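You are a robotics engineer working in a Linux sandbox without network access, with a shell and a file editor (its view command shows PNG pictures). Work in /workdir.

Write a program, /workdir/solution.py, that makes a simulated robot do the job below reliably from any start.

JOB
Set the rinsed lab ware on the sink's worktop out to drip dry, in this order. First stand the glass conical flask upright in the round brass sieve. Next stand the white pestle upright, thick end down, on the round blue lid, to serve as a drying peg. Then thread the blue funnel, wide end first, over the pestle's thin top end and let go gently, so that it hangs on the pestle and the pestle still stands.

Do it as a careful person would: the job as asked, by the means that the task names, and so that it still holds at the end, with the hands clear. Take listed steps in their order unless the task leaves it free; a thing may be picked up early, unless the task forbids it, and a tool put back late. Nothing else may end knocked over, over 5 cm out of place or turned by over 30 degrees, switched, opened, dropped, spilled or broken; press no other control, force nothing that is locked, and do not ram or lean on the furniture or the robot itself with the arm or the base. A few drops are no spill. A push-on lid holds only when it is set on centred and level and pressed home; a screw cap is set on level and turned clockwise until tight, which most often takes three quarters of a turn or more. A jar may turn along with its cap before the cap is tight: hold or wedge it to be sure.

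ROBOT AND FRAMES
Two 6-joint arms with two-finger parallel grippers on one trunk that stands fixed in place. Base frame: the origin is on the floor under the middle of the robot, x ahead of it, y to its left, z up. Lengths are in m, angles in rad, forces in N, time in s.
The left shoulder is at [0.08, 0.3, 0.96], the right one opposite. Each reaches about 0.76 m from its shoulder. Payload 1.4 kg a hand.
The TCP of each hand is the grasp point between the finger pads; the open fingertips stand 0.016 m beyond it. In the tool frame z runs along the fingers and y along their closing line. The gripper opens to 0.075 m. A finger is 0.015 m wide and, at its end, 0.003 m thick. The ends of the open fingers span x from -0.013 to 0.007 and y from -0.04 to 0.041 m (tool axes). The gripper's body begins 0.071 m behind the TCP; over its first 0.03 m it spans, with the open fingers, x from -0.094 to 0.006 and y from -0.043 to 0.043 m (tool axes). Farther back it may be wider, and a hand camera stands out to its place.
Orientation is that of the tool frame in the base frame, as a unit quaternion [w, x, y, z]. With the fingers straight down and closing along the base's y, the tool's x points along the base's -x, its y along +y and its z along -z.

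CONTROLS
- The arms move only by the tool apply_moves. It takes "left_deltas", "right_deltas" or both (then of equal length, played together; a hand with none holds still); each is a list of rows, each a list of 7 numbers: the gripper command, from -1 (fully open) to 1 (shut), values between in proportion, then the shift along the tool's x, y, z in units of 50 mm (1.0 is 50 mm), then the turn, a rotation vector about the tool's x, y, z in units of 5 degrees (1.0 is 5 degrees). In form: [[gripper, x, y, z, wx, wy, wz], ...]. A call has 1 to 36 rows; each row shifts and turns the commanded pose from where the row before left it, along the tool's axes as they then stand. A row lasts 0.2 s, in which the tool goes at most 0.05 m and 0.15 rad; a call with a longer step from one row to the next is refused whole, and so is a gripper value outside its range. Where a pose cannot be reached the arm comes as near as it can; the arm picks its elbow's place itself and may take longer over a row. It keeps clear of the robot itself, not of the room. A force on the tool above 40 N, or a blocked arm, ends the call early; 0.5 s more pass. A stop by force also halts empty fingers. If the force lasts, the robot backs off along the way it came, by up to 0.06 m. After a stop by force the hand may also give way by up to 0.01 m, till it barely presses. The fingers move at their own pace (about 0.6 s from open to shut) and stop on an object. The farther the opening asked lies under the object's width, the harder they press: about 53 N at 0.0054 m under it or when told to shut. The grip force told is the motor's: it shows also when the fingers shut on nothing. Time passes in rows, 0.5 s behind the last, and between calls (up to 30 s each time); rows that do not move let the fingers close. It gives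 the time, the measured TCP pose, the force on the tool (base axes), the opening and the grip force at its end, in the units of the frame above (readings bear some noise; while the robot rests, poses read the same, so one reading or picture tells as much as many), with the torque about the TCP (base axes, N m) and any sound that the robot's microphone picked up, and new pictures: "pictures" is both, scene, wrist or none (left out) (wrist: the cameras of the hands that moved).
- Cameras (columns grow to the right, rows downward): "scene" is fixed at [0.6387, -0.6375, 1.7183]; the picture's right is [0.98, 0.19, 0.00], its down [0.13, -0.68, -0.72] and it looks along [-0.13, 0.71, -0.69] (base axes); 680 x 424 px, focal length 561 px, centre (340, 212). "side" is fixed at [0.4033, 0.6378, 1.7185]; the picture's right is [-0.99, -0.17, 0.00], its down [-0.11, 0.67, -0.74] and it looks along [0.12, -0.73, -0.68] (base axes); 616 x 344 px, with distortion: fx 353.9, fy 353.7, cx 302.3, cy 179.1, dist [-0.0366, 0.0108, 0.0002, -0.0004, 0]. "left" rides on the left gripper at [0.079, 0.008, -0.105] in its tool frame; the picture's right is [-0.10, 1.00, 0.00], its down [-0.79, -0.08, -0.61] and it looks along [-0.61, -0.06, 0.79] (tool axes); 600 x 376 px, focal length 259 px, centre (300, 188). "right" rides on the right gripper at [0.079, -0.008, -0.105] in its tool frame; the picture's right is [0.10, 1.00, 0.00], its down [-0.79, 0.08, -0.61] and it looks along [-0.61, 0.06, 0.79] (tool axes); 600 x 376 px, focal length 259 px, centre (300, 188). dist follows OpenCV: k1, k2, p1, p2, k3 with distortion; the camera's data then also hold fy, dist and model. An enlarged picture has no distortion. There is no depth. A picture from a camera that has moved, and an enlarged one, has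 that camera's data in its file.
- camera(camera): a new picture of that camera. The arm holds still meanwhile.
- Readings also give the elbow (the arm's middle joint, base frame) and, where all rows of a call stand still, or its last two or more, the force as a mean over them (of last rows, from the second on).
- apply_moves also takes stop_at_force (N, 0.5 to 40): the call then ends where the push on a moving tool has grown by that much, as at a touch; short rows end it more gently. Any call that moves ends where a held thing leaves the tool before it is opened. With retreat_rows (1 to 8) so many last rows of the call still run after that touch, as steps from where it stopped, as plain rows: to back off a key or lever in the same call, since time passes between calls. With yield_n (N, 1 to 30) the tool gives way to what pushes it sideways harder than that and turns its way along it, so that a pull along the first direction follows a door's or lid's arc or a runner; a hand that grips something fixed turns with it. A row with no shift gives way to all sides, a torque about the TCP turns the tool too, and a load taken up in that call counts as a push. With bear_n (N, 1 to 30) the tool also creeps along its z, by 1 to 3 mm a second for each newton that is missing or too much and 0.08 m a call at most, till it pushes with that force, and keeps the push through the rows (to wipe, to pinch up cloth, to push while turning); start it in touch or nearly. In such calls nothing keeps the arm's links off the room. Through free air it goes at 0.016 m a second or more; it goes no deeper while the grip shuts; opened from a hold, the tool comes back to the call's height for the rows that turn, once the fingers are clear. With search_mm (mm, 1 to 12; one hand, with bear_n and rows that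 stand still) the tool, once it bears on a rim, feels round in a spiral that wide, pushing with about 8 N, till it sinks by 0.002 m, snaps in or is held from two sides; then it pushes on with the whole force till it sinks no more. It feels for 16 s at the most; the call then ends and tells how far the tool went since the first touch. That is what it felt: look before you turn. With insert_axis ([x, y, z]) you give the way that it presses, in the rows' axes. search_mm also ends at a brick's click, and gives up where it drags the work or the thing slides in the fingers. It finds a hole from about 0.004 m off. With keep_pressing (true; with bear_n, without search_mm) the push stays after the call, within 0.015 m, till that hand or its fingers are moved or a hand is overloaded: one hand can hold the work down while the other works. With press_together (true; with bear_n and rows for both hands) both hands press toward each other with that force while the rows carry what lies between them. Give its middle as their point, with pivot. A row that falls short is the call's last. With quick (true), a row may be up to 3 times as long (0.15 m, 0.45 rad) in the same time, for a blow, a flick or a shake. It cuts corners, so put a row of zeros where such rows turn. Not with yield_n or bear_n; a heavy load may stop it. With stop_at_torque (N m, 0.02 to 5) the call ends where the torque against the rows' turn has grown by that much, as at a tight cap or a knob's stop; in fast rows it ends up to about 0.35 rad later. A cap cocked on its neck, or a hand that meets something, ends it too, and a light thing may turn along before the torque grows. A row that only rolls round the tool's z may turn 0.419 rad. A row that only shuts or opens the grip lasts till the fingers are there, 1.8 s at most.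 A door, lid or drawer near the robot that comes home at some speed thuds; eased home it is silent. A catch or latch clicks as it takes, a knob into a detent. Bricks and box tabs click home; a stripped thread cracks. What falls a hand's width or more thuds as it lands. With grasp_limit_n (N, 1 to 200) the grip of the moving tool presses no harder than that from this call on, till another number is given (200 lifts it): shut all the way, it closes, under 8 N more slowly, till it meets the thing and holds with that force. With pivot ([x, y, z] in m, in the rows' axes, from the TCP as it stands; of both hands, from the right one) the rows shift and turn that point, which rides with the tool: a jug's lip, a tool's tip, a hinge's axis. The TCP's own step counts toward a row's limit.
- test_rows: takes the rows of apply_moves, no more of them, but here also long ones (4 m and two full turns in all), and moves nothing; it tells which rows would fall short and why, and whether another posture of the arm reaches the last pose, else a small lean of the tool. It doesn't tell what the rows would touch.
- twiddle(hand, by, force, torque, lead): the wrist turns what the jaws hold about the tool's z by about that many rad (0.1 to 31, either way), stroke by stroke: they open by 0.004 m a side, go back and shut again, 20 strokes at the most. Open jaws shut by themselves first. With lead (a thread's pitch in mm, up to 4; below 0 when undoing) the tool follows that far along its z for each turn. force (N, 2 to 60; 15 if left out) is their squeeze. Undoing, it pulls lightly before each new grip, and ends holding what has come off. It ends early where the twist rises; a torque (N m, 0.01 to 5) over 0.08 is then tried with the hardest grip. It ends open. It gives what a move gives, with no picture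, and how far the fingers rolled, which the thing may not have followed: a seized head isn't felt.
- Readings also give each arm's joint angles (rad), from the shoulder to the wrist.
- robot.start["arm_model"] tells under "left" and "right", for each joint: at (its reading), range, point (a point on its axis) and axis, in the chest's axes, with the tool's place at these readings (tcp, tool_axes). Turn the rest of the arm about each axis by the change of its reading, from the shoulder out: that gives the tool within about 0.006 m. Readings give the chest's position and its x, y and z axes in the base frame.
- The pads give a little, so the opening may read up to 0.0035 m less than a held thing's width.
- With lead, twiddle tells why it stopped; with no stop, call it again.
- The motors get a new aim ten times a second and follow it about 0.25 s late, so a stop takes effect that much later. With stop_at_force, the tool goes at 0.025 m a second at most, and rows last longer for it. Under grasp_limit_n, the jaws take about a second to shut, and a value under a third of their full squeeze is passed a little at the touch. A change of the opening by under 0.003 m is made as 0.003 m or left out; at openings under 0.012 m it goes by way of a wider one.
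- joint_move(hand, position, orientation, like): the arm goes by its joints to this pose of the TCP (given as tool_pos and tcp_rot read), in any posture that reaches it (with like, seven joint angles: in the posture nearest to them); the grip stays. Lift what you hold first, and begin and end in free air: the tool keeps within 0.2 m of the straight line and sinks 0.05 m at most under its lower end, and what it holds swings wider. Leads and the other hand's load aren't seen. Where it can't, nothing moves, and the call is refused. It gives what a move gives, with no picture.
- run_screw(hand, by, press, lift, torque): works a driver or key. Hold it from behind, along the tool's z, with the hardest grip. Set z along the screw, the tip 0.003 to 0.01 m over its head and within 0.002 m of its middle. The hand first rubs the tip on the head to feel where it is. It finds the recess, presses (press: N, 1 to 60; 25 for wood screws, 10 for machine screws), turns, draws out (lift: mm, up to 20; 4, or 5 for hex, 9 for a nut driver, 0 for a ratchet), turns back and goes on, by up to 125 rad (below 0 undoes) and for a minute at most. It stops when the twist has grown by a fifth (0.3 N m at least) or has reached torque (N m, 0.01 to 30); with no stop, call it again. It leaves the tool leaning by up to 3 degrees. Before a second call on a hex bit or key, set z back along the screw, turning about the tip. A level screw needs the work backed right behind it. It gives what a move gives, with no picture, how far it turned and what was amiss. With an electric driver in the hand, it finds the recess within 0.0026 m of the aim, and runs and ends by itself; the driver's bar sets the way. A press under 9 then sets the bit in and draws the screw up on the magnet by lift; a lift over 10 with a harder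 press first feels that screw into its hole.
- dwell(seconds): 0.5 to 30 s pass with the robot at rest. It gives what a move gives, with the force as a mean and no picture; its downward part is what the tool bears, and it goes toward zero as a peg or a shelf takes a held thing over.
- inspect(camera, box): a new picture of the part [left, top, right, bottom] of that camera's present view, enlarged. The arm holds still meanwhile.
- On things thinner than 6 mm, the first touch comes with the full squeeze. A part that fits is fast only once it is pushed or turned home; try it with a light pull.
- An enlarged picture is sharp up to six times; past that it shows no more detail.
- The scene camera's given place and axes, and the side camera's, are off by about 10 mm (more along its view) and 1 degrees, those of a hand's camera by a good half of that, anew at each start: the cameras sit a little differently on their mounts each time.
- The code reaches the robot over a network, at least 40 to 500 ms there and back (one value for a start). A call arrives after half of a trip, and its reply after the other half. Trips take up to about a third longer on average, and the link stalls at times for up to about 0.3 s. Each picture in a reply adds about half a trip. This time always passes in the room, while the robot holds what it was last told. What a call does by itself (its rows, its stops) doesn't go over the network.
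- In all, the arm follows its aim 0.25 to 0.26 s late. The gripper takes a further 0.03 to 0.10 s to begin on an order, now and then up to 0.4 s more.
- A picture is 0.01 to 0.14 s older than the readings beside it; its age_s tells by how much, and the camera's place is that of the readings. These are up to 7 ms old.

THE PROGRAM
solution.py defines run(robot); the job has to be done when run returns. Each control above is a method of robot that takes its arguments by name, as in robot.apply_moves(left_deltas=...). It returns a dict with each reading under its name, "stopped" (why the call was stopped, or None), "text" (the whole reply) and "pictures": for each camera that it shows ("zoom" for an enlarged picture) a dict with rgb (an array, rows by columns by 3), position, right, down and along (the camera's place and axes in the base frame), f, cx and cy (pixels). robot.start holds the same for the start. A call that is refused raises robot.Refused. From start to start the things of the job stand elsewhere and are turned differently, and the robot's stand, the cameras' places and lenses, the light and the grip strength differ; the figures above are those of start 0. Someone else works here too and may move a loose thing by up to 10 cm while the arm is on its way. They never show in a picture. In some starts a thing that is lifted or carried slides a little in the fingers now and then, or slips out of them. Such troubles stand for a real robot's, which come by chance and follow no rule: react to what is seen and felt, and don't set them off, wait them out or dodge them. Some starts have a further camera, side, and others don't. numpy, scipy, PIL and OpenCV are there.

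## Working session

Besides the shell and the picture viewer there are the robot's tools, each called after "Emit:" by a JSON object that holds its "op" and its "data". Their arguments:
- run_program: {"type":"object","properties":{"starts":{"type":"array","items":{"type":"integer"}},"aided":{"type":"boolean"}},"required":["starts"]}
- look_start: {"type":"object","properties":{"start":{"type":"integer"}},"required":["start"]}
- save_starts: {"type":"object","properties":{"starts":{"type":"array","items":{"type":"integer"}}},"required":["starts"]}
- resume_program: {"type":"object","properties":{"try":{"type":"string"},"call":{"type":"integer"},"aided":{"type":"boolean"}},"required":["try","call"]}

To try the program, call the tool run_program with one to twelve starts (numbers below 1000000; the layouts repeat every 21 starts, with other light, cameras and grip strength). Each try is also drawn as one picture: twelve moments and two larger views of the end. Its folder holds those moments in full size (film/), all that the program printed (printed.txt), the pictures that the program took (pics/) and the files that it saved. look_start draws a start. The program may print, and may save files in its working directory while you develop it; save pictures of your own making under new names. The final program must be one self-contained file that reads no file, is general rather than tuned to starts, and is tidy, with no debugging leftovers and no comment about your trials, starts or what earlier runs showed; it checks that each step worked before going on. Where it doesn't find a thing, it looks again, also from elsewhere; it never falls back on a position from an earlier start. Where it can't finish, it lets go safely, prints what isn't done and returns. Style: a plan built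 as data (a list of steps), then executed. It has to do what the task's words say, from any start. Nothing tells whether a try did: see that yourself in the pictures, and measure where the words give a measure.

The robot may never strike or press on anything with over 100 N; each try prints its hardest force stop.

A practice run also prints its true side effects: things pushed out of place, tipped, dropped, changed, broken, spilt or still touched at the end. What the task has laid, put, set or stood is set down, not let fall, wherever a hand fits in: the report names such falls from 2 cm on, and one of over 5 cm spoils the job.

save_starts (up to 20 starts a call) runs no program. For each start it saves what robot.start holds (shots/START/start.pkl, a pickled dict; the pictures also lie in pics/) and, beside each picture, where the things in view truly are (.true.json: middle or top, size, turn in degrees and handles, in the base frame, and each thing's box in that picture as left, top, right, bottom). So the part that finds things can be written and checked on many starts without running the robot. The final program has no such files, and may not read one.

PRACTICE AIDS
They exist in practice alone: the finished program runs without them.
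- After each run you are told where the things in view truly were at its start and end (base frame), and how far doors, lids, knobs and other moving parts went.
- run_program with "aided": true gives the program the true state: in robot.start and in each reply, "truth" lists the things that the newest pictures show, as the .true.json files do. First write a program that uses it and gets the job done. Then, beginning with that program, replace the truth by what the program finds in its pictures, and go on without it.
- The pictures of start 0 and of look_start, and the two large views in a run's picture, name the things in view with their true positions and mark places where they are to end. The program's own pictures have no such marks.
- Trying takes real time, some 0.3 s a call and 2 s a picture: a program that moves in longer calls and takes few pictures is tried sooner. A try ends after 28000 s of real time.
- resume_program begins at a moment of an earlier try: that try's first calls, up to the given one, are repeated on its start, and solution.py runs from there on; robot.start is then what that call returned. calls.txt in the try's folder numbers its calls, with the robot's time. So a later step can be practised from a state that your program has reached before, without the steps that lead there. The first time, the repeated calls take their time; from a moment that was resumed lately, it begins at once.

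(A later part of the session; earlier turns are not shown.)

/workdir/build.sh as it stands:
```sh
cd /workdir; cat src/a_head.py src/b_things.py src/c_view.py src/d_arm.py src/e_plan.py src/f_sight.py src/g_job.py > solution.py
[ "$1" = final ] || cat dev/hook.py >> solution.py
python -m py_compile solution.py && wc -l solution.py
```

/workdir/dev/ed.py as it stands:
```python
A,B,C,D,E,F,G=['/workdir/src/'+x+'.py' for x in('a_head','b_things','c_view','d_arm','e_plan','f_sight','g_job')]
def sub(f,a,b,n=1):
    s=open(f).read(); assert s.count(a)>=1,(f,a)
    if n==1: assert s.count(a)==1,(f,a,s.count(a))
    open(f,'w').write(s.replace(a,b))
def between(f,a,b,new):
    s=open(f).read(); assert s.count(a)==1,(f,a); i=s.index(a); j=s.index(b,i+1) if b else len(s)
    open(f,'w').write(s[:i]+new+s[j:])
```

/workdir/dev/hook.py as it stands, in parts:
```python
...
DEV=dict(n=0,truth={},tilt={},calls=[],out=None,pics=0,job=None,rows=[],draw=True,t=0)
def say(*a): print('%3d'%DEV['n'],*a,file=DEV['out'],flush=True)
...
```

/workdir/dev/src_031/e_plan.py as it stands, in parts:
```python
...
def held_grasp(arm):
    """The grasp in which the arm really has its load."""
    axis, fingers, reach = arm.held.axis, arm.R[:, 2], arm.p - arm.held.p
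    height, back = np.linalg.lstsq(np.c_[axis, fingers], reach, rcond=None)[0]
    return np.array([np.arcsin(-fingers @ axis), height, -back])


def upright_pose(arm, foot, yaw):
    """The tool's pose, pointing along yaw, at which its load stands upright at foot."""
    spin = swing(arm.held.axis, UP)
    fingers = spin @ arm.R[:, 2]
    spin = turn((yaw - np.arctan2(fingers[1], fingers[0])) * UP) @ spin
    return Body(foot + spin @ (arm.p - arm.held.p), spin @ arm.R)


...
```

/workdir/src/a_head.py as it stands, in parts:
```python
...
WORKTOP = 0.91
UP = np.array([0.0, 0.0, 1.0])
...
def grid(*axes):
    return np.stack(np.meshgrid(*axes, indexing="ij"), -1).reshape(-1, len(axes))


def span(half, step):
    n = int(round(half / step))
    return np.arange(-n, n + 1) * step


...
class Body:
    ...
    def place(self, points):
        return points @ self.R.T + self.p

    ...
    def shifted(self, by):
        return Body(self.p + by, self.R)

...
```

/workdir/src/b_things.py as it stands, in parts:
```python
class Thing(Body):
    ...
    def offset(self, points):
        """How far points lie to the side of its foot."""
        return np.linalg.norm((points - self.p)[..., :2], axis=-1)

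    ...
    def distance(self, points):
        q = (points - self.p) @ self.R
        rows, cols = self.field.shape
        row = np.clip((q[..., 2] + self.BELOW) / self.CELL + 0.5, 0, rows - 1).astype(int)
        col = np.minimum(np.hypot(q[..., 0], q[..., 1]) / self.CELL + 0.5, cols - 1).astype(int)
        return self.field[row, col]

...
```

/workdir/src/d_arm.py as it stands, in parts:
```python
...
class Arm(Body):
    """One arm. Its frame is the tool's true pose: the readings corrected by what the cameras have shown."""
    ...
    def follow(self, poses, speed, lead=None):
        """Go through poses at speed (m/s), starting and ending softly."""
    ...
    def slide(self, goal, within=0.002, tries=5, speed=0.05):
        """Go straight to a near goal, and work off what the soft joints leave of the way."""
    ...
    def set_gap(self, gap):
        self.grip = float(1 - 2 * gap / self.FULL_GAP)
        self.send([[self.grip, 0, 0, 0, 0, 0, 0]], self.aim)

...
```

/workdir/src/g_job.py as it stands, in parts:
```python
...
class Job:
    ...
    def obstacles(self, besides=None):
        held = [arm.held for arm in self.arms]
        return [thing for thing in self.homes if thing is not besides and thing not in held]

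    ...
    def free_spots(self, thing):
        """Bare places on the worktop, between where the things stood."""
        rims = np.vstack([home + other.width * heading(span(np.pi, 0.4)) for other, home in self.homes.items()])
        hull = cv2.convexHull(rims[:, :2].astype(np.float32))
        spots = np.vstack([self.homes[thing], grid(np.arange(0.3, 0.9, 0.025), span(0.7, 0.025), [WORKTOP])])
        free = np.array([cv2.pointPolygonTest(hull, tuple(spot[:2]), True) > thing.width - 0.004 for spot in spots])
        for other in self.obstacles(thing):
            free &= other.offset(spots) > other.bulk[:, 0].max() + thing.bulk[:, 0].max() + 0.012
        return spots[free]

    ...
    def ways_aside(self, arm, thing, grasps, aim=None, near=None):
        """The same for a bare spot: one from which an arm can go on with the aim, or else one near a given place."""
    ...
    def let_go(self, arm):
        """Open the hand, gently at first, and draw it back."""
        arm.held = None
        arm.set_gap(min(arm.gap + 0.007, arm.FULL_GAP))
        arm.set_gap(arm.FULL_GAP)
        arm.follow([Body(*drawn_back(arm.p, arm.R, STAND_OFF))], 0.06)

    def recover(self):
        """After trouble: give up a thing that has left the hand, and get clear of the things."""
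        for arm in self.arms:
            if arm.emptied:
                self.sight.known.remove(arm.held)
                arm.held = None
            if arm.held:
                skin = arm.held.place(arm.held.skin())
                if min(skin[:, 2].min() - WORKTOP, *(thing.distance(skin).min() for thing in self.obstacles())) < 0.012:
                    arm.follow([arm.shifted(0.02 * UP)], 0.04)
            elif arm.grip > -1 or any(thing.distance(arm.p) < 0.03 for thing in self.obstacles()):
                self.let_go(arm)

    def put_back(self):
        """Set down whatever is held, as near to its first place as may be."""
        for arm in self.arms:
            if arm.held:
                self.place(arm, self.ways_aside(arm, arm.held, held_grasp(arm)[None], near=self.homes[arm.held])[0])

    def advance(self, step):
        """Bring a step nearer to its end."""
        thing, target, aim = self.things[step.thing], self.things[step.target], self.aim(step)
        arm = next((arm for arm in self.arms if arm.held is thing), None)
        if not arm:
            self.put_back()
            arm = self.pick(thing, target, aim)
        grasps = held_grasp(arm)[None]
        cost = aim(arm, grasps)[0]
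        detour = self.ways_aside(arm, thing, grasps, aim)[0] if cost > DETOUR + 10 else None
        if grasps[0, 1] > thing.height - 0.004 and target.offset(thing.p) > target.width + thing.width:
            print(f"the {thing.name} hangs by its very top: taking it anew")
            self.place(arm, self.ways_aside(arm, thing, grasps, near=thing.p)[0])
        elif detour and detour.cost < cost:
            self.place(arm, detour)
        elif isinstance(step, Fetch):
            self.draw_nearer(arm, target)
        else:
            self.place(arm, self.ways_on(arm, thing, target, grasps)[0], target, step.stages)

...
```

View /workdir/runs/039_start107/film.png

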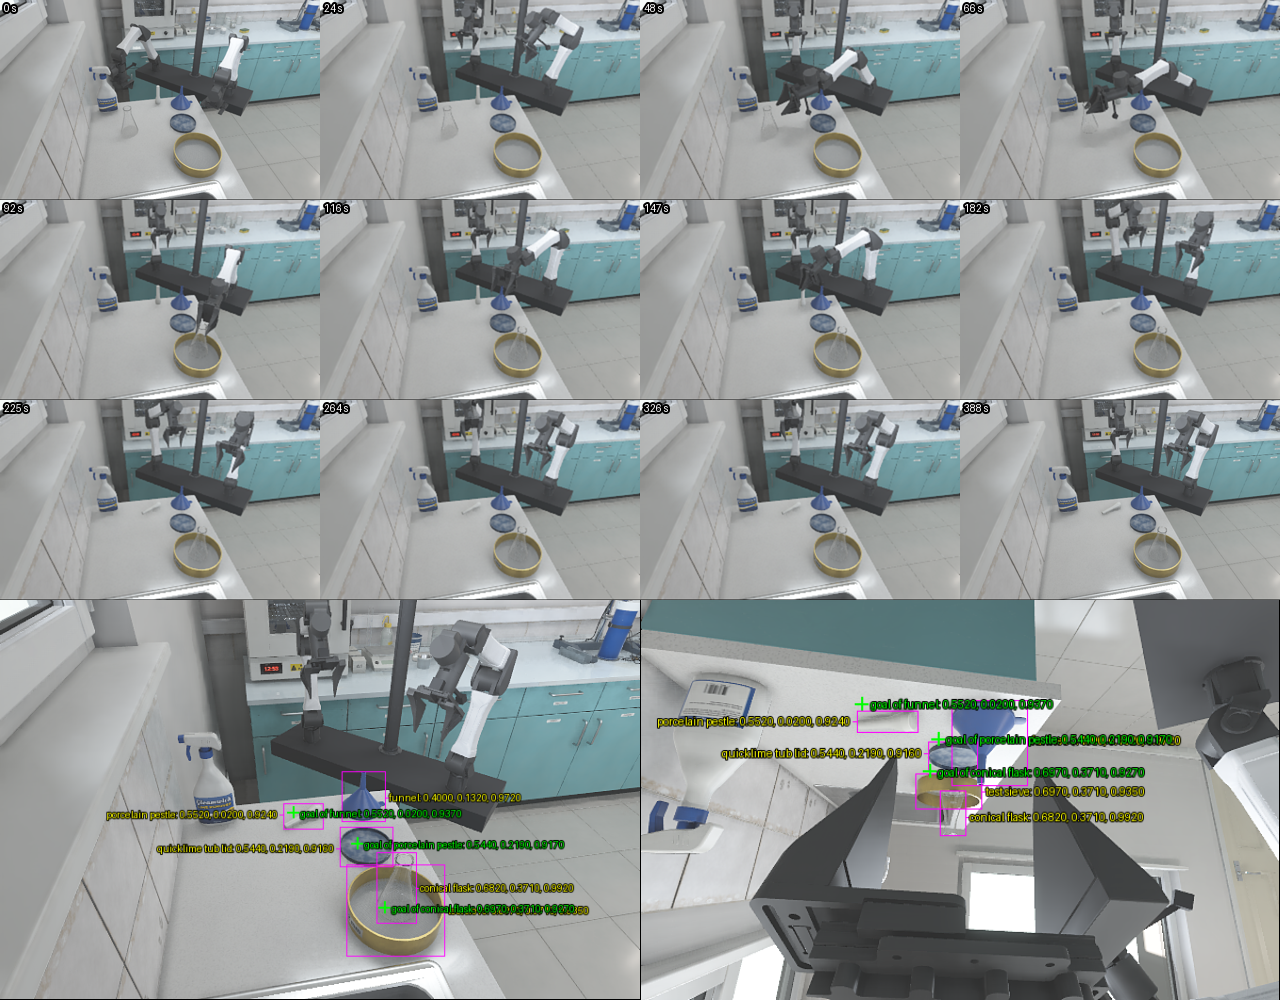

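View /workdir/runs/039_start111/film.png

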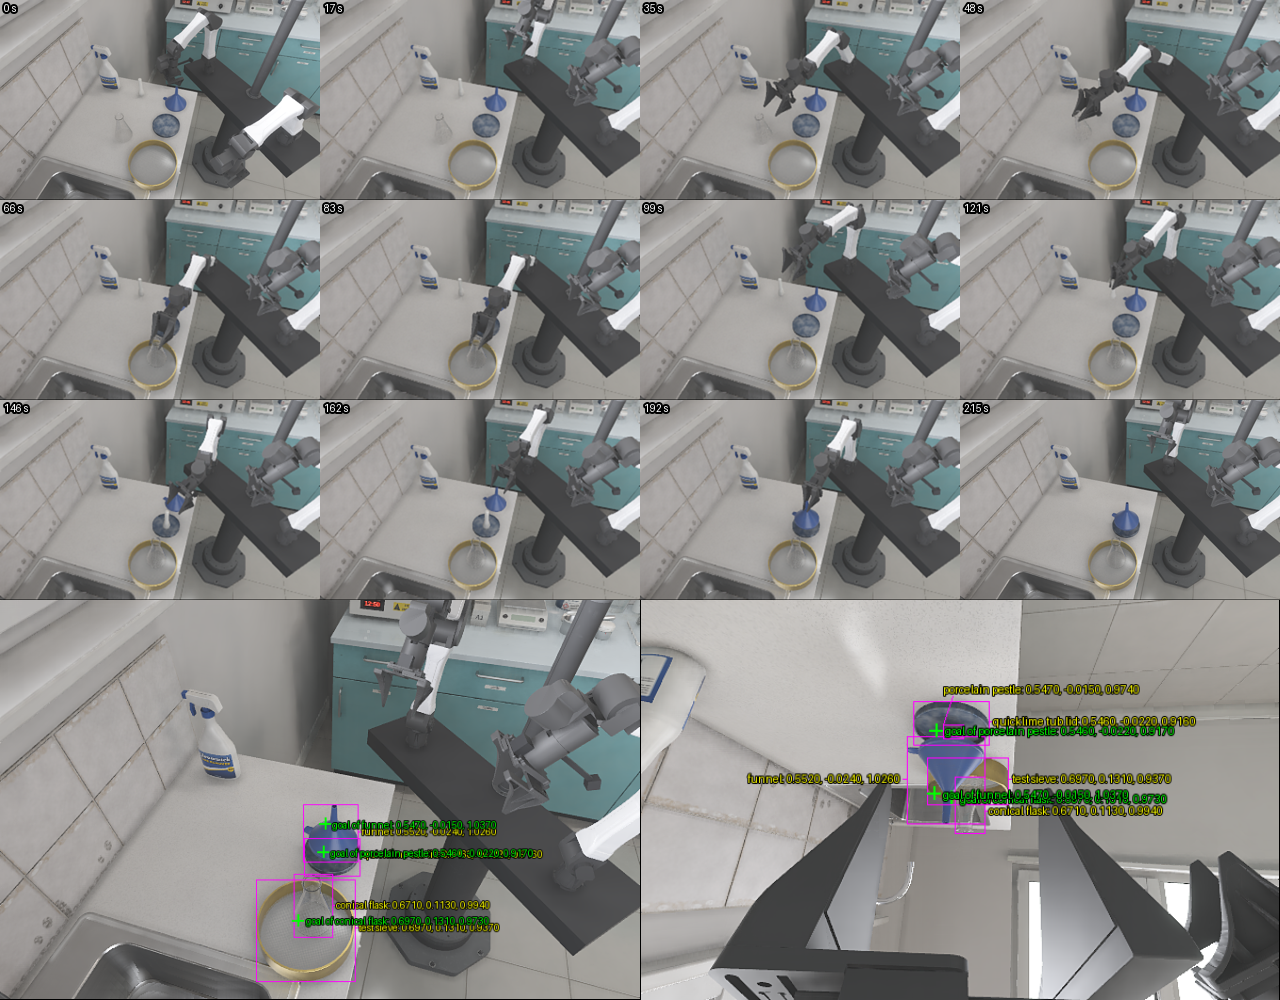

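```bash
cd /workdir; ls runs/039_start107 runs/039_start107/film; ls runs/039_start107/pics | wc -l; sed -n 1,12p runs/039_start107/calls.txt | cut -c1-200
```

```text
runs/039_start107:
calls.txt
film
film.png
pics
printed.txt
solution.py

runs/039_start107/film:
00_0s.png
01_24s.png
02_48s.png
03_66s.png
04_92s.png
05_116s.png
06_147s.png
07_182s.png
08_225s.png
09_264s.png
10_326s.png
11_388s.png
910
1 0.1 s inspect
2 0.6 s inspect
3 3.6 s apply_moves
4 6.5 s apply_moves
5 9.6 s apply_moves
6 12.1 s apply_moves
7 12.2 s inspect
8 12.6 s inspect
9 12.9 s inspect
10 13.2 s inspect
11 14.9 s inspect
12 15.4 s inspect
```

```bash
cd /workdir/runs/039_start107; awk '$2>128 && $2<165' calls.txt | tr '\n' ';' | cut -c1-1500; echo; ls pics | sed -n '150,260p' | grep png | tr '\n' ' '; cat pics/$(ls pics | grep json | sed -n 90p) | head -c 900
```

```text
126 129.6 s apply_moves;127 130.9 s apply_moves;128 131.1 s inspect;129 131.5 s inspect;130 133.4 s apply_moves;131 134.7 s apply_moves;132 136.0 s apply_moves;133 137.3 s apply_moves;134 137.5 s inspect;135 137.9 s inspect;136 139.5 s apply_moves;137 140.4 s apply_moves;138 142.9 s apply_moves;139 143.1 s inspect;140 143.6 s inspect;141 144.0 s inspect;142 147.2 s apply_moves;143 147.4 s inspect;144 148.0 s inspect;145 150.5 s apply_moves;146 151.4 s apply_moves;147 152.7 s apply_moves;148 155.0 s apply_moves;149 155.2 s inspect;150 155.5 s inspect;151 155.8 s inspect;152 156.1 s inspect;153 159.2 s apply_moves;154 159.4 s inspect;155 159.8 s inspect;156 160.0 s inspect;157 160.3 s inspect;158 162.2 s inspect;159 162.7 s inspect;160 163.1 s inspect;161 163.6 s inspect;162 164.0 s inspect;163 164.5 s inspect;164 164.9 s inspect;

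128_zoom.png 131_zoom.png 132_zoom.png 134_zoom.png 135_zoom.png 137_zoom.png 138_zoom.png 141_zoom.png 142_zoom.png 143_zoom.png 144_zoom.png 149_zoom.png 150_zoom.png 156_zoom.png 157_zoom.png 161_zoom.png 162_zoom.png 163_zoom.png 166_zoom.png 167_zoom.png 173_zoom.png 174_zoom.png 175_zoom.png 176_zoom.png 178_zoom.png 179_zoom.png 180_zoom.png 181_zoom.png 182_zoom.png 183_zoom.png 184_zoom.png 185_zoom.png 187_zoom.png 188_zoom.png 189_zoom.png 190_zoom.png 191_zoom.png 192_zoom.png 193_zoom.png 194_zoom.png 195_zoom.png 196_zoom.png 197_zoom.png 201_zoom.png 202_zoom.png 203_zoom.png 204_zoom.png 205_zoom.png 206_zoom.png 207_zoom.png 208_zoom.png 209_zoom.png 210_zoom.png 211_zoom.png 212_zoom.png 213_zoom.png {"position": [1.229, 0.5613, 1.6208], "right": [-0.5542, 0.8324, 0.0], "down": [0.4947, 0.3294, -0.8042], "along": [-0.6694, -0.4457, -0.5943], "f": 2334.8, "cx": 359.3, "cy": 313.9, "age_s": 0.037}
```

```bash
cd /workdir/runs/039_start107/pics; python - <<'E'
import cv2,numpy as np,json
N=[141,142,143,144,149,150,156,157,161,162,163,166]
ims=[]
for n in N:
    im=cv2.resize(cv2.imread('%03d_zoom.png'%n),(400,260)); j=json.load(open('%03d_zoom.json'%n))
    cv2.putText(im,'%d %s'%(n,np.round(j['position'],2)),(4,14),0,.5,(0,0,255),1); ims.append(im)
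cv2.imwrite('/tmp/a.png',np.vstack([np.hstack(ims[i:i+4]) for i in(0,4,8)]))
E
```

```text
(no output)
```

View /tmp/a.png

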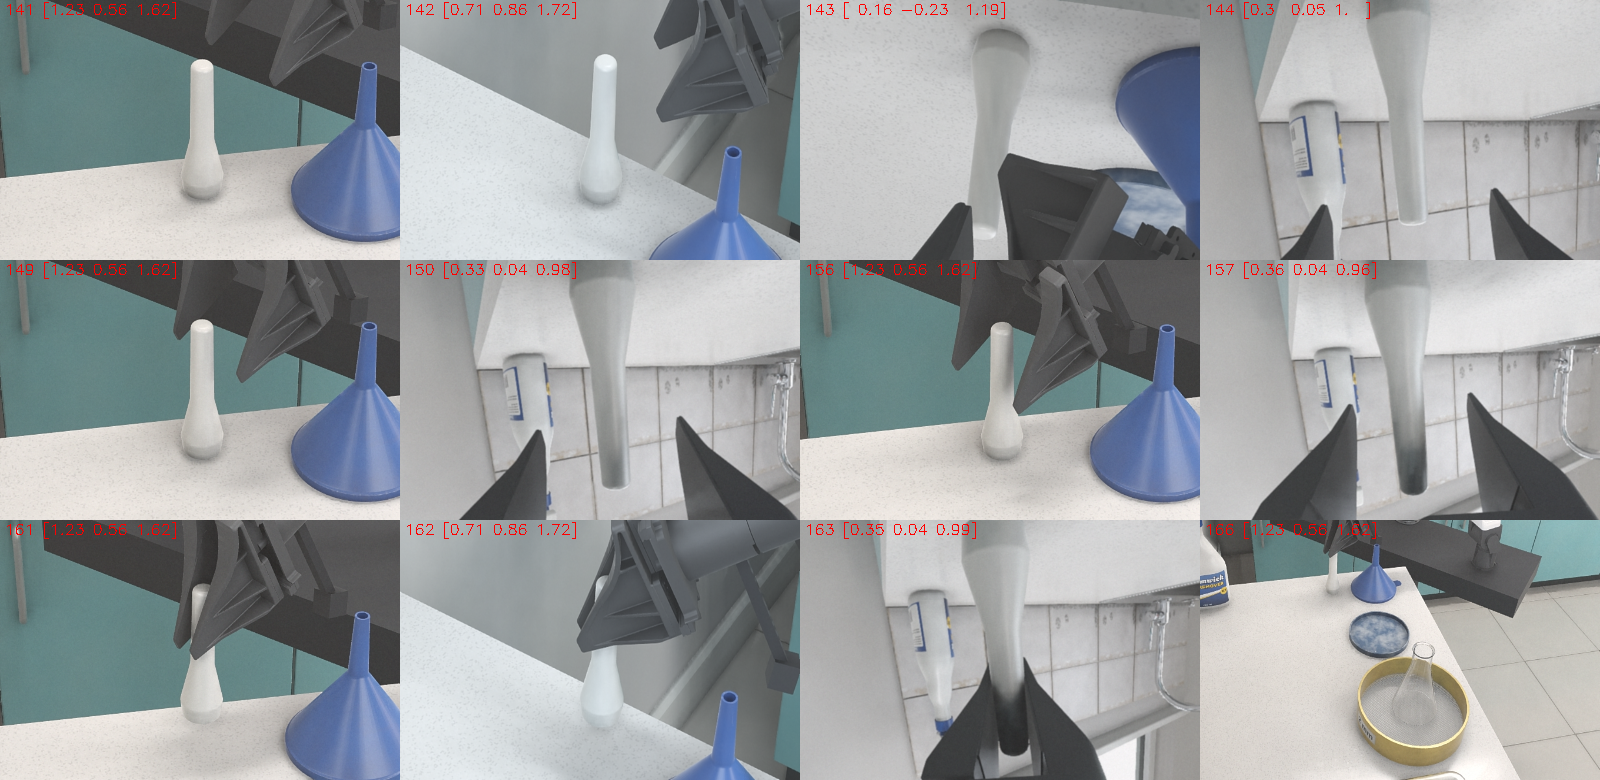

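```bash
cd /workdir/runs/039_start107/pics; python - <<'E'
import cv2,numpy as np,json
N=[163,166,167,173,174,176]
ims=[]
for n in N:
    im=cv2.resize(cv2.imread('%03d_zoom.png'%n),(530,350)); j=json.load(open('%03d_zoom.json'%n))
    cv2.putText(im,'%d %s'%(n,np.round(j['position'],3)),(4,14),0,.5,(0,0,255),1); ims.append(im)
cv2.imwrite('/tmp/a.png',np.vstack([np.hstack(ims[i:i+3]) for i in(0,3)]))
E
```

```text
(no output)
```

View /tmp/a.png

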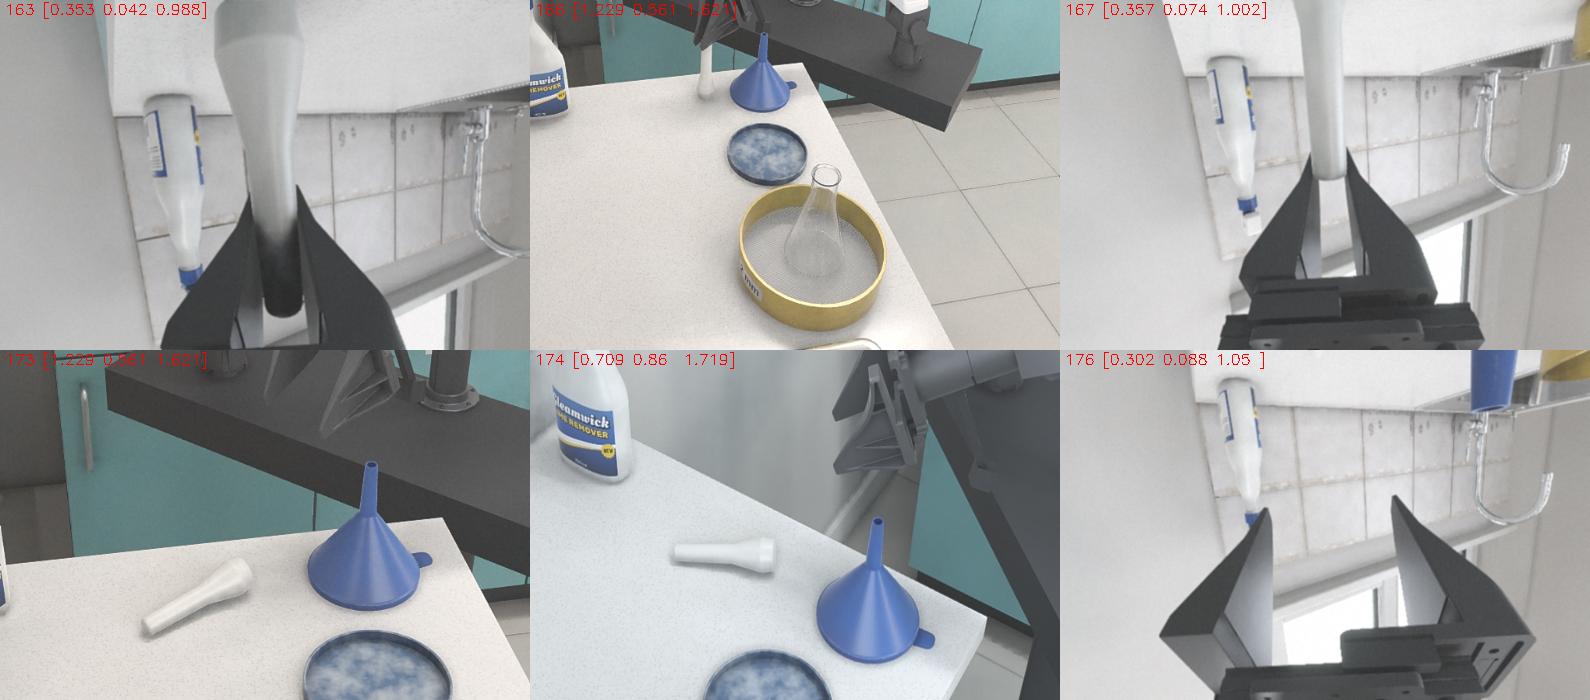

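```bash
cd /workdir; cat > dev/t30.py <<'E'
# slides of a held thing from the truth: height of the TCP above the thing's middle over each hold
import glob,pickle,sys,numpy as np
FULL={'flask':'conical flask','pestle':'porcelain pestle','funnel':'funnel'}
for pat in sys.argv[2:]:
  for d in sorted(glob.glob('/workdir/runs/'+pat)):
    try: L=pickle.load(open(d+'/log.pkl','rb'))
    except Exception: continue
    holds=[];prev=None
    for n,name,rp,rR,p,R,held,lead,T in L['rows']:
        if held==sys.argv[1] and held in T and T[held][1] is not None:
            if prev is None or n-prev>14: holds.append([])
            holds[-1].append((n,1000*(p[2]-T[held][1][2]))); prev=n
    o=[]
    for h in holds:
        v=np.array([x for _,x in h])
        if np.ptp(v)>7: o.append(' '.join('%d:%.0f'%x for x in h[:9]))
    print(d.split('/')[-1],len(holds),o) if o else print('.',end='')
E
python dev/t30.py pestle '01[0-9]*' '02[0-5]*' '031*' '038*'
```

```text
..............................016_start61 1 ['268:49 271:48 274:51 279:46 283:45 290:45 299:44 303:44']
.........................................................
```

```bash
cd /workdir; python - <<'E'
import pickle,numpy as np
for d in('038_start30','038_start62','038_start45'):
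    L=pickle.load(open('runs/'+d+'/log.pkl','rb')); print(d)
    print(' '.join('%d:%.0f/%.0f/%.1f'%(n,1000*(p[2]-T[h][1][2]),1000*(T[h][1][2]-.97),1e3*[c[2] for c in L['calls'][:n] if c[0]=='apply_moves'][-1][name+'_finger_gap']) for n,name,rp,rR,p,R,h,lead,T in L['rows'] if h=='pestle'))
E
python dev/t30.py flask '01[0-9]*' '02[0-5]*' '031*' '038*';python dev/t30.py funnel '01[0-9]*' '02[0-5]*' '031*' '038*'; grep -l "TROUBLE.*left the\|TROUBLE.*held" runs/*/out.txt | while read f; do echo $f $(grep "PICK\|TROUBLE.*left the\|TROUBLE.*held" $f | grep -B1 TROUBLE | awk '/PICK/{printf "%s ",$3}'); done
```

```text
038_start30
214:40/2/17.0 217:39/24/17.0 220:38/37/17.0 223:38/43/16.7 228:37/44/16.7 232:37/31/16.7 239:38/11/16.7 248:38/4/16.7
038_start62
289:45/0/19.1 292:47/26/17.2 295:48/35/16.4 298:48/34/16.4 301:49/33/16.4 306:48/31/16.4 311:48/32/16.4 317:48/12/16.4 326:49/4/16.4
038_start45
151:48/0/17.7 154:50/17/17.7 157:48/27/17.7 162:46/30/17.7 170:46/10/17.7 179:46/4/17.7
.........011_start3 1 ['101:43 105:-10 108:42 113:43 121:44 128:44']
011_start31 1 ['65:59 68:52 71:52 76:51 83:50 90:49']
.011_start6 1 ['57:63 60:62 63:62 68:72 75:62 83:62 90:61']
011_start9 2 ['58:60 62:67 65:59 70:57 77:58 84:57']
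.......013_start5 1 ['65:61 69:61 72:59 75:54 80:56 88:53 95:53']
013_start50 1 ['69:67 73:67 76:66 81:65 86:64 93:64 101:71']
.......016_start61 1 ['200:59 204:51 207:52 210:52 215:54 223:54 232:54']
....016_start66 1 ['71:47 74:56 79:54 84:54 91:55 100:54']
....024_start66 1 ['208:48 211:29 214:48 217:47 222:43 226:43 234:42 242:43 249:42']
.024_start68 2 ['77:51 81:74']
.......024_start87 1 ['78:53 82:52 84:52 87:46 90:47 93:49 97:49 102:49 107:49']
...025_start47 1 ['56:55 60:55 63:45 66:47 70:50 77:52 85:51']
................031_start66 1 ['72:50 76:55 79:55 82:50 86:49 90:49 97:48 103:48']
.........038_start45 1 ['76:49 80:52 83:46 86:44 91:44 95:46 103:45 110:45']
..038_start68 1 ['95:60 99:59 102:58 105:56 110:53 115:53 122:52 128:51']
..............................015_start12 3 ['54:47 57:37 60:28 63:21 68:28', '94:33 97:42 100:69 105:63 110:63 115:63 124:62']
..016_start61 3 ['91:51 95:53 98:41 101:43 106:44', '130:45 133:55 136:45 141:53 147:52 155:50 164:50']
.........024_start66 3 ['96:51 99:51 102:46 105:43 110:39', '136:47 139:49 142:50 147:50 154:61 161:58 170:56']
.......024_start82 3 ['59:44 63:47 66:37 69:38 74:38', '103:37 106:43 109:45 114:45 118:45 126:44 135:44']
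.......025_start51 3 ['76:49 79:46 82:42 85:29 89:26', '114:31 117:39 120:47 124:48 128:48 135:49 143:49']
.025_start54 3 ['79:50 82:48 85:39 88:39 92:39', '120:44 123:56 126:51 130:50 135:50 143:50']
........................038_start62 3 ['89:45 93:44 96:33 99:17 102:2 107:-3', '129:-3 133:33 136:42 139:44 144:45 151:45 160:45']
....runs/010_start1/out.txt flask flask
runs/015_start12/out.txt flask
runs/016_start62/out.txt flask
runs/016_start76/out.txt pestle
runs/024_start68/out.txt flask
runs/025_start45/out.txt flask
runs/025_start52/out.txt flask
runs/031_start68/out.txt flask
runs/031_start81/out.txt pestle
runs/038_start37/out.txt flask
runs/038_start68/out.txt flask
runs/038_start93/out.txt flask
```

```bash
cd /workdir; cat > solution.py <<'E'
import numpy as np
from scipy.spatial.transform import Rotation
def show(r):
    print(r.get('left_tool_pos'),r.get('left_finger_gap'),r.get('left_grasp_force'),(r.get('stopped') or '')[:40],[(t['centre'],t.get('tilt')) for t in r.get('truth',[]) if 'pestle' in t['name']])
def run(robot):
    show(robot.start)
    r=robot.dwell(seconds=0.5); show(r)
    show(robot.inspect(camera='scene',box=[250,100,450,230]))
    q=r['left_tcp_rot']; R=Rotation.from_quat([*q[1:],q[0]]).as_matrix()
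    g=1-2*(0.0142)/.075
    print(R.round(2))
    for k in range(4):
        show(robot.apply_moves(left_deltas=[[g,*(R.T@[0,0,0.003/.05]).tolist(),0,0,0]]*2))
        show(robot.inspect(camera='scene',box=[250,100,450,230]))
E
```

```text
(no output)
```

Emit:
{"op": "resume_program", "data": {"try": "039_start107", "call": 144, "aided": true}}

```text
start 107: the program ran to its end; ended at 155 s after 10 calls; force stops 0; side effects: pestle is still touched; picture: runs/040_start107/film.png
truly, at the start (base frame, m): conical flask middle [0.742, 0.029, 0.982], turned -90.0 degrees; test sieve middle [0.697, 0.371, 0.935], turned 61.0 degrees; porcelain pestle middle [0.474, 0.012, 0.97], turned -159.0 degrees; quicklime tub lid middle [0.544, 0.219, 0.916], turned 135.0 degrees; funnel middle [0.4, 0.132, 0.972], turned 144.0 degrees; lime remover bottle middle [0.686, -0.177, 1.045], turned 135.0 degrees; lime remover bottle trigger middle [0.712, -0.203, 1.135], turned to -0.0 degrees (shut 0.0, open 20.0); cupboard door middle [0.493, 0.3, 0.515], turned to 0.0 degrees (shut 0.0, open 94.0)
truly, at the end (base frame, m): conical flask middle [0.682, 0.371, 0.992], turned -51.0 degrees; test sieve middle [0.697, 0.371, 0.935], turned 61.0 degrees; porcelain pestle middle [0.47, 0.049, 0.987], turned -161.0 degrees; quicklime tub lid middle [0.544, 0.219, 0.916], turned 135.0 degrees; funnel middle [0.4, 0.132, 0.972], turned 144.0 degrees; lime remover bottle middle [0.686, -0.177, 1.045], turned 135.0 degrees; lime remover bottle trigger middle [0.712, -0.203, 1.135], turned to -0.0 degrees (shut 0.0, open 20.0)
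truly, parts that move: lime remover bottle trigger turns from 0 (shut) to 20 (open) degrees: -0 at the start, -0 to -0 on the way, -0 at the end; cupboard door turns from 0 (shut) to 94 (open) degrees: 0 at the start, 0 to 0 on the way, 0 at the end
[0.4821, 0.0438, 1.0309] 0.0159 22.3  [([0.473, 0.046, 0.971], 2)]
[0.4821, 0.0438, 1.0308] 0.0159 21.9  [([0.473, 0.046, 0.971], 2)]
None None None  [([0.473, 0.046, 0.971], 2)]
[[-0.41  0.18  0.9 ]
 [ 0.06  0.98 -0.17]
 [-0.91 -0.01 -0.41]]
[0.4803, 0.0454, 1.0299] 0.0162 16.7  [([0.471, 0.048, 0.97], 2)]
None None None  [([0.471, 0.048, 0.97], 2)]
[0.4793, 0.0462, 1.0335] 0.0162 16.9  [([0.47, 0.049, 0.974], 2)]
None None None  [([0.47, 0.049, 0.975], 2)]
[0.4792, 0.0461, 1.0401] 0.0162 16.0  [([0.47, 0.049, 0.98], 2)]
None None None  [([0.47, 0.049, 0.981], 2)]
[0.48, 0.0463, 1.0463] 0.0162 16.3  [([0.47, 0.049, 0.986], 2)]
None None None  [([0.47, 0.049, 0.987], 2)]
```

```bash
cd /workdir/dev; python - <<'E'
from ed import *
sub(E,'''def upright_pose(arm, foot, yaw):''','''def dangles(arm):
    """Whether the arm has a load that hangs by its very top."""
    return bool(arm.held) and held_grasp(arm)[1] > arm.held.height - 0.005


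def upright_pose(arm, foot, yaw):''')
sub(G,'''        spots = np.vstack([self.homes[thing], grid(np.arange(0.3, 0.9, 0.025), span(0.7, 0.025), [WORKTOP])])
''','''        spots = np.vstack([self.homes[thing], [*thing.p[:2], WORKTOP],
                           grid(np.arange(0.3, 0.9, 0.025), span(0.7, 0.025), [WORKTOP])])
''')
between(G,'''    def recover(self):''','''    def put_back(self):''','''    def recover(self):
        """After trouble: give up a thing that has left the hand or slid down onto the worktop, and get clear."""
        for arm in self.arms:
            if arm.emptied or (dangles(arm) and arm.held.p[2] < WORKTOP + 0.004 and arm.held.tilt < 6):
                self.sight.known.remove(arm.held)
                arm.held = None
            if arm.held:
                skin = arm.held.place(arm.held.skin())
                if skin[:, 2].min() < WORKTOP + (0.003 if dangles(arm) else 0.012) \\
                        or any(thing.distance(skin).min() < 0.012 for thing in self.obstacles()):
                    arm.follow([arm.shifted((0.008 if dangles(arm) else 0.02) * UP)], 0.04)
            elif arm.grip > -1 or any(thing.distance(arm.p) < 0.03 for thing in self.obstacles()):
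                self.let_go(arm)

''')
sub(G,'''        if grasps[0, 1] > thing.height - 0.004 and target.offset(thing.p) > target.width + thing.width:
            print(f"the {thing.name} hangs by its very top: taking it anew")
            self.place(arm, self.ways_aside(arm, thing, grasps, near=thing.p)[0])
''','''        if dangles(arm) and target.offset(thing.p) > target.width + thing.width:
            print(f"the {thing.name} hangs by its very top: taking it anew")
            self.place(arm, self.ways_aside(arm, thing, grasps, near=thing.p)[0]._replace(rise=0.01))
''')
E
cat >> hook.py <<'E'
def _emulate(job,arm,goal,focus):
    pass
_follow=Arm.follow
def _f(arm,poses,speed,lead=None):
    _follow(arm,poses,speed,lead)
    S=globals().get('SLIDE')
    if S and arm.held and speed==0.07 and arm.held.name in S:
        th=arm.held; up=S.pop(th.name); j=DEV['job']
        if any(o.offset(th.p)<o.bulk[:,0].max()+th.width+.004 for o in j.obstacles()): S[th.name]=up; return
        say('EMULATE',th.name,up); g=arm.grip; gap=arm.gap
        arm.slide(arm.shifted((WORKTOP-.001-th.p[2])*UP),.002,4); h=held_grasp(arm)[1]
        arm.set_gap(gap+.008); arm.slide(arm.shifted((th.height-.003-h)*UP),.001,5)
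        arm.set_gap((1-g)/2*.075)
        if up: arm.slide(arm.shifted(up*UP),.004,3)
        arm.sighted=arm.sighted.shifted(.05*UP)
Arm.follow=_f
E
cd ..; sh build.sh; awk 'length>120' src/*.py; cat >> solution.py <<'E'
_r2=run
def run(robot):
    global SLIDE
    k=int(robot.start['left_tool_pos'][1]*1e4)%2
    SLIDE={'pestle':[0,.02][k],'flask':[.02,0][k]}
    _r2(robot)
E
```

```text
1468 solution.py
```

Emit:
{"op": "run_program", "data": {"starts": [2,6,14,16,23,18], "aided": true}}

```text
start 2: the program ran to its end; ended at 277 s after 319 calls; force stops 0; side effects: none; picture: runs/041_start2/film.png
truly, at the start (base frame, m): conical flask middle [0.742, 0.029, 0.982], turned -90.0 degrees; test sieve middle [0.697, 0.371, 0.935], turned 61.0 degrees; porcelain pestle middle [0.474, 0.012, 0.97], turned -159.0 degrees; quicklime tub lid middle [0.544, 0.219, 0.916], turned 135.0 degrees; funnel middle [0.4, 0.132, 0.972], turned 144.0 degrees; lime remover bottle middle [0.686, -0.177, 1.045], turned 135.0 degrees; lime remover bottle trigger middle [0.712, -0.203, 1.135], turned to -0.0 degrees (shut 0.0, open 20.0); cupboard door middle [0.493, 0.3, 0.515], turned to 0.0 degrees (shut 0.0, open 94.0)
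truly, at the end (base frame, m): conical flask middle [0.698, 0.373, 0.992], turned -61.0 degrees; test sieve middle [0.697, 0.371, 0.935], turned 61.0 degrees; porcelain pestle middle [0.545, 0.218, 0.974], turned -154.0 degrees; quicklime tub lid middle [0.545, 0.219, 0.916], turned 135.0 degrees; funnel middle [0.536, 0.221, 1.025], turned 161.0 degrees
truly, parts that move: lime remover bottle trigger turns from 0 (shut) to 20 (open) degrees: -0 at the start, -0 to -0 on the way, -0 at the end; cupboard door turns from 0 (shut) to 94 (open) degrees: 0 at the start, 0 to 0 on the way, 0 at the end
the flask has slid in the fingers
the flask hangs by its very top: taking it anew
the pestle has slid in the fingers
the pestle has slid in the fingers

start 6: the program ran to its end; ended at 338 s after 400 calls; force stops 0; side effects: none; picture: runs/041_start6/film.png
truly, at the start (base frame, m): conical flask middle [0.747, -0.075, 0.982], turned 46.0 degrees; test sieve middle [0.697, 0.131, 0.937], turned 53.0 degrees; porcelain pestle middle [0.561, -0.272, 0.97], turned -47.0 degrees; quicklime tub lid middle [0.545, -0.022, 0.916], turned 135.0 degrees; funnel middle [0.433, -0.131, 0.972], turned -62.0 degrees; lime remover bottle middle [0.686, -0.418, 1.045], turned 135.0 degrees
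truly, at the end (base frame, m): conical flask middle [0.671, 0.113, 0.994], turned 72.0 degrees; test sieve middle [0.697, 0.131, 0.937], turned 53.0 degrees; porcelain pestle middle [0.548, -0.016, 0.974], turned -41.0 degrees; quicklime tub lid middle [0.547, -0.021, 0.916], turned 135.0 degrees; funnel middle [0.553, -0.024, 1.026], turned -56.0 degrees
truly, parts that move: lime remover bottle trigger turns from 0 (shut) to 20 (open) degrees: -0 at the start, -0 to -0 on the way, -0 at the end
the flask has slid in the fingers
the flask has moved
the pestle has slid in the fingers
the pestle hangs by its very top: taking it anew

start 14: the program ran to its end; ended at 268 s after 298 calls; force stops 0; side effects: none; picture: runs/041_start14/film.png
truly, at the start (base frame, m): conical flask middle [0.61, 0.085, 0.982], turned 22.0 degrees; test sieve middle [0.702, 0.377, 0.935], turned 12.0 degrees; porcelain pestle middle [0.542, -0.017, 0.97], turned 153.0 degrees; quicklime tub lid middle [0.521, 0.234, 0.916], turned 34.0 degrees; funnel middle [0.41, 0.099, 0.972], turned 135.0 degrees; lime remover bottle middle [0.672, -0.191, 1.045], turned 135.0 degrees; lime remover bottle trigger middle [0.698, -0.217, 1.135], turned to -0.0 degrees (shut 0.0, open 20.0); cupboard door middle [0.493, 0.3, 0.515], turned to 0.0 degrees (shut 0.0, open 94.0)
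truly, at the end (base frame, m): conical flask middle [0.702, 0.378, 0.992], turned 51.0 degrees; test sieve middle [0.702, 0.377, 0.935], turned 12.0 degrees; porcelain pestle middle [0.524, 0.234, 0.974], turned 158.0 degrees; quicklime tub lid middle [0.523, 0.233, 0.916], turned 33.0 degrees; funnel middle [0.515, 0.238, 1.025], turned 157.0 degrees
truly, parts that move: lime remover bottle trigger turns from 0 (shut) to 20 (open) degrees: -0 at the start, -0 to -0 on the way, -0 at the end; cupboard door turns from 0 (shut) to 94 (open) degrees: 0 at the start, 0 to 0 on the way, 0 at the end
the flask has slid in the fingers

start 16: the program ran to its end; ended at 351 s after 352 calls; force stops 0; side effects: none; picture: runs/041_start16/film.png
truly, at the start (base frame, m): conical flask middle [0.694, 0.032, 0.982], turned -10.0 degrees; test sieve middle [0.519, 0.1, 0.935], turned -180.0 degrees; porcelain pestle middle [0.653, -0.19, 0.97], turned 78.0 degrees; quicklime tub lid middle [0.519, -0.08, 0.916], turned -180.0 degrees; funnel middle [0.503, -0.277, 0.972], turned 20.0 degrees
truly, at the end (base frame, m): conical flask middle [0.522, 0.1, 0.992], turned -14.0 degrees; test sieve middle [0.519, 0.1, 0.935], turned -180.0 degrees; porcelain pestle middle [0.521, -0.079, 0.974], turned 95.0 degrees; quicklime tub lid middle [0.52, -0.08, 0.916], turned 180.0 degrees; funnel middle [0.528, -0.072, 1.026], turned 44.0 degrees
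truly, parts that move: lime remover bottle trigger turns from 0 (shut) to 20 (open) degrees: -0 at the start, -0 to -0 on the way, -0 at the end
the flask has left the hand
the pestle has slid in the fingers

start 23: the program ran to its end; ended at 330 s after 356 calls; force stops 0; side effects: none; picture: runs/041_start23/film.png
truly, at the start (base frame, m): conical flask middle [0.742, 0.029, 0.982], turned -90.0 degrees; test sieve middle [0.697, 0.371, 0.935], turned 61.0 degrees; porcelain pestle middle [0.474, 0.012, 0.97], turned -159.0 degrees; quicklime tub lid middle [0.544, 0.219, 0.916], turned 135.0 degrees; funnel middle [0.4, 0.132, 0.972], turned 144.0 degrees; lime remover bottle middle [0.686, -0.177, 1.045], turned 135.0 degrees; lime remover bottle trigger middle [0.712, -0.203, 1.135], turned to -0.0 degrees (shut 0.0, open 20.0); cupboard door middle [0.493, 0.3, 0.515], turned to 0.0 degrees (shut 0.0, open 94.0)
truly, at the end (base frame, m): conical flask middle [0.682, 0.37, 0.992], turned -57.0 degrees; test sieve middle [0.697, 0.371, 0.935], turned 61.0 degrees; porcelain pestle middle [0.547, 0.22, 0.974], turned -153.0 degrees; quicklime tub lid middle [0.547, 0.219, 0.916], turned 135.0 degrees; funnel middle [0.537, 0.223, 1.025], turned 161.0 degrees
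truly, parts that move: lime remover bottle trigger turns from 0 (shut) to 20 (open) degrees: -0 at the start, -0 to -0 on the way, -0 at the end; cupboard door turns from 0 (shut) to 94 (open) degrees: 0 at the start, 0 to 0 on the way, 0 at the end
the flask has slid in the fingers
the pestle has slid in the fingers
the pestle hangs by its very top: taking it anew

start 18: the program ran to its end; ended at 387 s after 393 calls; force stops 0; side effects: none; picture: runs/041_start18/film.png
truly, at the start (base frame, m): conical flask middle [0.752, 0.172, 0.982], turned 172.0 degrees; test sieve middle [0.512, 0.207, 0.935], turned -88.0 degrees; porcelain pestle middle [0.747, -0.075, 0.97], turned -135.0 degrees; quicklime tub lid middle [0.539, 0.02, 0.916], turned -180.0 degrees; funnel middle [0.516, -0.155, 0.972], turned 172.0 degrees
truly, at the end (base frame, m): conical flask middle [0.484, 0.212, 0.992], turned 180.0 degrees; test sieve middle [0.512, 0.207, 0.935], turned -88.0 degrees; porcelain pestle middle [0.542, 0.019, 0.974], turned -100.0 degrees; quicklime tub lid middle [0.541, 0.02, 0.916], turned 180.0 degrees; funnel middle [0.533, 0.017, 1.025], turned -167.0 degrees
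truly, parts that move: tap lever turns from 0 (shut) to 40 (open) degrees: -0 at the start, -0 to -0 on the way, -0 at the end; tap spout turns from 0 (shut) to 60 (open) degrees: 0 at the start, 0 to 0 on the way, 0 at the end; lime remover bottle trigger turns from 0 (shut) to 20 (open) degrees: -0 at the start, -0 to -0 on the way, -0 at the end
the flask has moved
the right arm stopped: stopped in row 5 (right hand): the held thing left the tool; the commanded pose is now the measured one
the pestle has slid in the fingers
the pestle hangs by its very top: taking it anew
```

```bash
cd /workdir; for d in runs/041*; do echo == $d; grep -E "EMULATE|TROUBLE|PICK|PLACE|TRUE MOVE|LET GO" $d/out.txt | sed -E 's/ +/ /g; s/\[ /[/g; s/ \]/]/g; s/hands.*//; s/TROUBLE //; s/ cost[0-9]+//; s/stopped in row.*//; s/pitch.*//' | grep -v funnel | tr '\n' '|'; echo; done
```

```text
== runs/041_start14
 30 PICK flask left r0.593 | 61 PLACE flask sieve gap34.6 [18.9 119.2 -3.]| 62 EMULATE flask 0| 75 the flask has slid in the fingers| 75 LET GO| 86 PICK flask left r0.591 |109 PLACE flask sieve gap34.4 [19.7 118.2 -2.5]|147 LET GO|154 PICK pestle left r0.579 |188 PLACE pestle lid gap18.5 [32.6 81.1 -3.4]|217 LET GO|286 LET GO|
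== runs/041_start16
 30 PICK flask left r0.691 | 68 PLACE flask sieve gap34.4 [20.9 113.3 -1.6]| 70 EMULATE flask 0.02| 87 the flask has left the hand| 87 LET GO| 98 PICK flask left r0.691 |121 PLACE flask sieve gap34.7 [20.3 117.9 -4.5]|162 LET GO|169 PICK pestle right r0.604 |201 PLACE pestle lid gap18.1 [25.8 81.3 -2.6]|202 EMULATE pestle 0|215 the pestle has slid in the fingers|215 LET GO|226 PICK pestle right r0.572 |245 PLACE pestle lid gap17.5 [26.8 82.9 -4.7]|271 LET GO|340 LET GO|
== runs/041_start18
 30 PICK flask left r0.703 | 41 TRUE MOVE flask [58. 22. 0.] tilt 0 to [810. 194. 982.] | 51 the flask has moved| 51 PICK flask left r0.753 | 77 PLACE flask sieve gap36.2 [-4.2 133.5 3.7]| 79 EMULATE flask 0|127 LET GO|134 PICK pestle right r0.721 |170 PLACE pestle lid gap17.3 [7.3 110.4 1.7]|171 the right arm stopped: |171 LET GO|182 PICK pestle right r0.707 |207 PLACE pestle lid gap16.5 [7.4 107.7 -4.7]|208 EMULATE pestle 0.02|224 the pestle has slid in the fingers|224 PLACE pestle None gap15.9 [7.4 120.5 -4.4]|243 LET GO|250 PICK pestle right r0.696 |273 PLACE pestle lid gap17.3 [13.6 96.1 -3.1]|311 LET GO|381 LET GO|
== runs/041_start2
 30 PICK flask left r0.736 | 64 PLACE flask sieve gap35.1 [4. 113.7 5.]| 66 EMULATE flask 0.02| 81 the flask has slid in the fingers| 81 PLACE flask None gap36.9 [2.9 145.7 7.3]|101 LET GO|108 PICK flask left r0.696 |126 PLACE flask sieve gap35.6 [13.8 117.4 -2.2]|161 LET GO|168 PICK pestle left r0.505 |199 PLACE pestle lid gap17.7 [25.6 81. -2.7]|200 EMULATE pestle 0|211 the pestle has slid in the fingers|212 PLACE pestle lid gap16.4 [24.2 109.4 -2.]|218 the pestle has slid in the fingers|218 PLACE pestle lid gap16.4 [23. 120.4 -2.]|242 LET GO|307 LET GO|
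== runs/041_start23
 30 PICK flask left r0.733 | 62 PLACE flask sieve gap35.7 [3.9 117.4 3.3]| 64 EMULATE flask 0| 78 the flask has slid in the fingers| 78 LET GO| 89 PICK flask left r0.705 |110 PLACE flask sieve gap35.7 [7.7 118.4 -3.5]|144 LET GO|151 PICK pestle left r0.502 |182 PLACE pestle lid gap16.3 [26.3 89.1 -7.7]|183 EMULATE pestle 0.02|195 the pestle has slid in the fingers|195 PLACE pestle None gap15.3 [25.2 119.1 -7.1]|213 LET GO|220 PICK pestle left r0.506 |244 PLACE pestle lid gap18.4 [41.8 81.8 -5.3]|269 TRUE MOVE lid [4. 0. 0.] tilt 0 to [548. 219. 916.] |276 LET GO|344 LET GO|
== runs/041_start6
 30 PICK flask right r0.724 | 71 PLACE flask sieve gap36.8 [-3.9 130.4 -1.]| 72 EMULATE flask 0| 85 the flask has slid in the fingers| 85 LET GO| 96 PICK flask left r0.751 |108 TRUE MOVE flask [-3. -10. 0.] tilt 0 to [723. -58. 982.] |109 TRUE MOVE flask [-15. -46. 0.] tilt 0 to [708. -104. 982.] |110 TRUE MOVE flask [-9. -28. 0.] tilt 0 to [699. -132. 982.] |122 the flask has moved|130 PICK flask right r0.661 |161 PLACE flask sieve gap36.3 [-8.7 132.8 -2.9]|186 LET GO|193 PICK pestle right r0.500 |228 PLACE pestle lid gap18.2 [27.1 85. -5.4]|229 EMULATE pestle 0.02|242 the pestle has slid in the fingers|242 PLACE pestle None gap16.3 [25.3 115.1 -5.9]|251 LET GO|257 PICK pestle right r0.488 |279 PLACE pestle lid gap18.4 [26.2 81.7 -3.]|315 LET GO|389 LET GO|
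```

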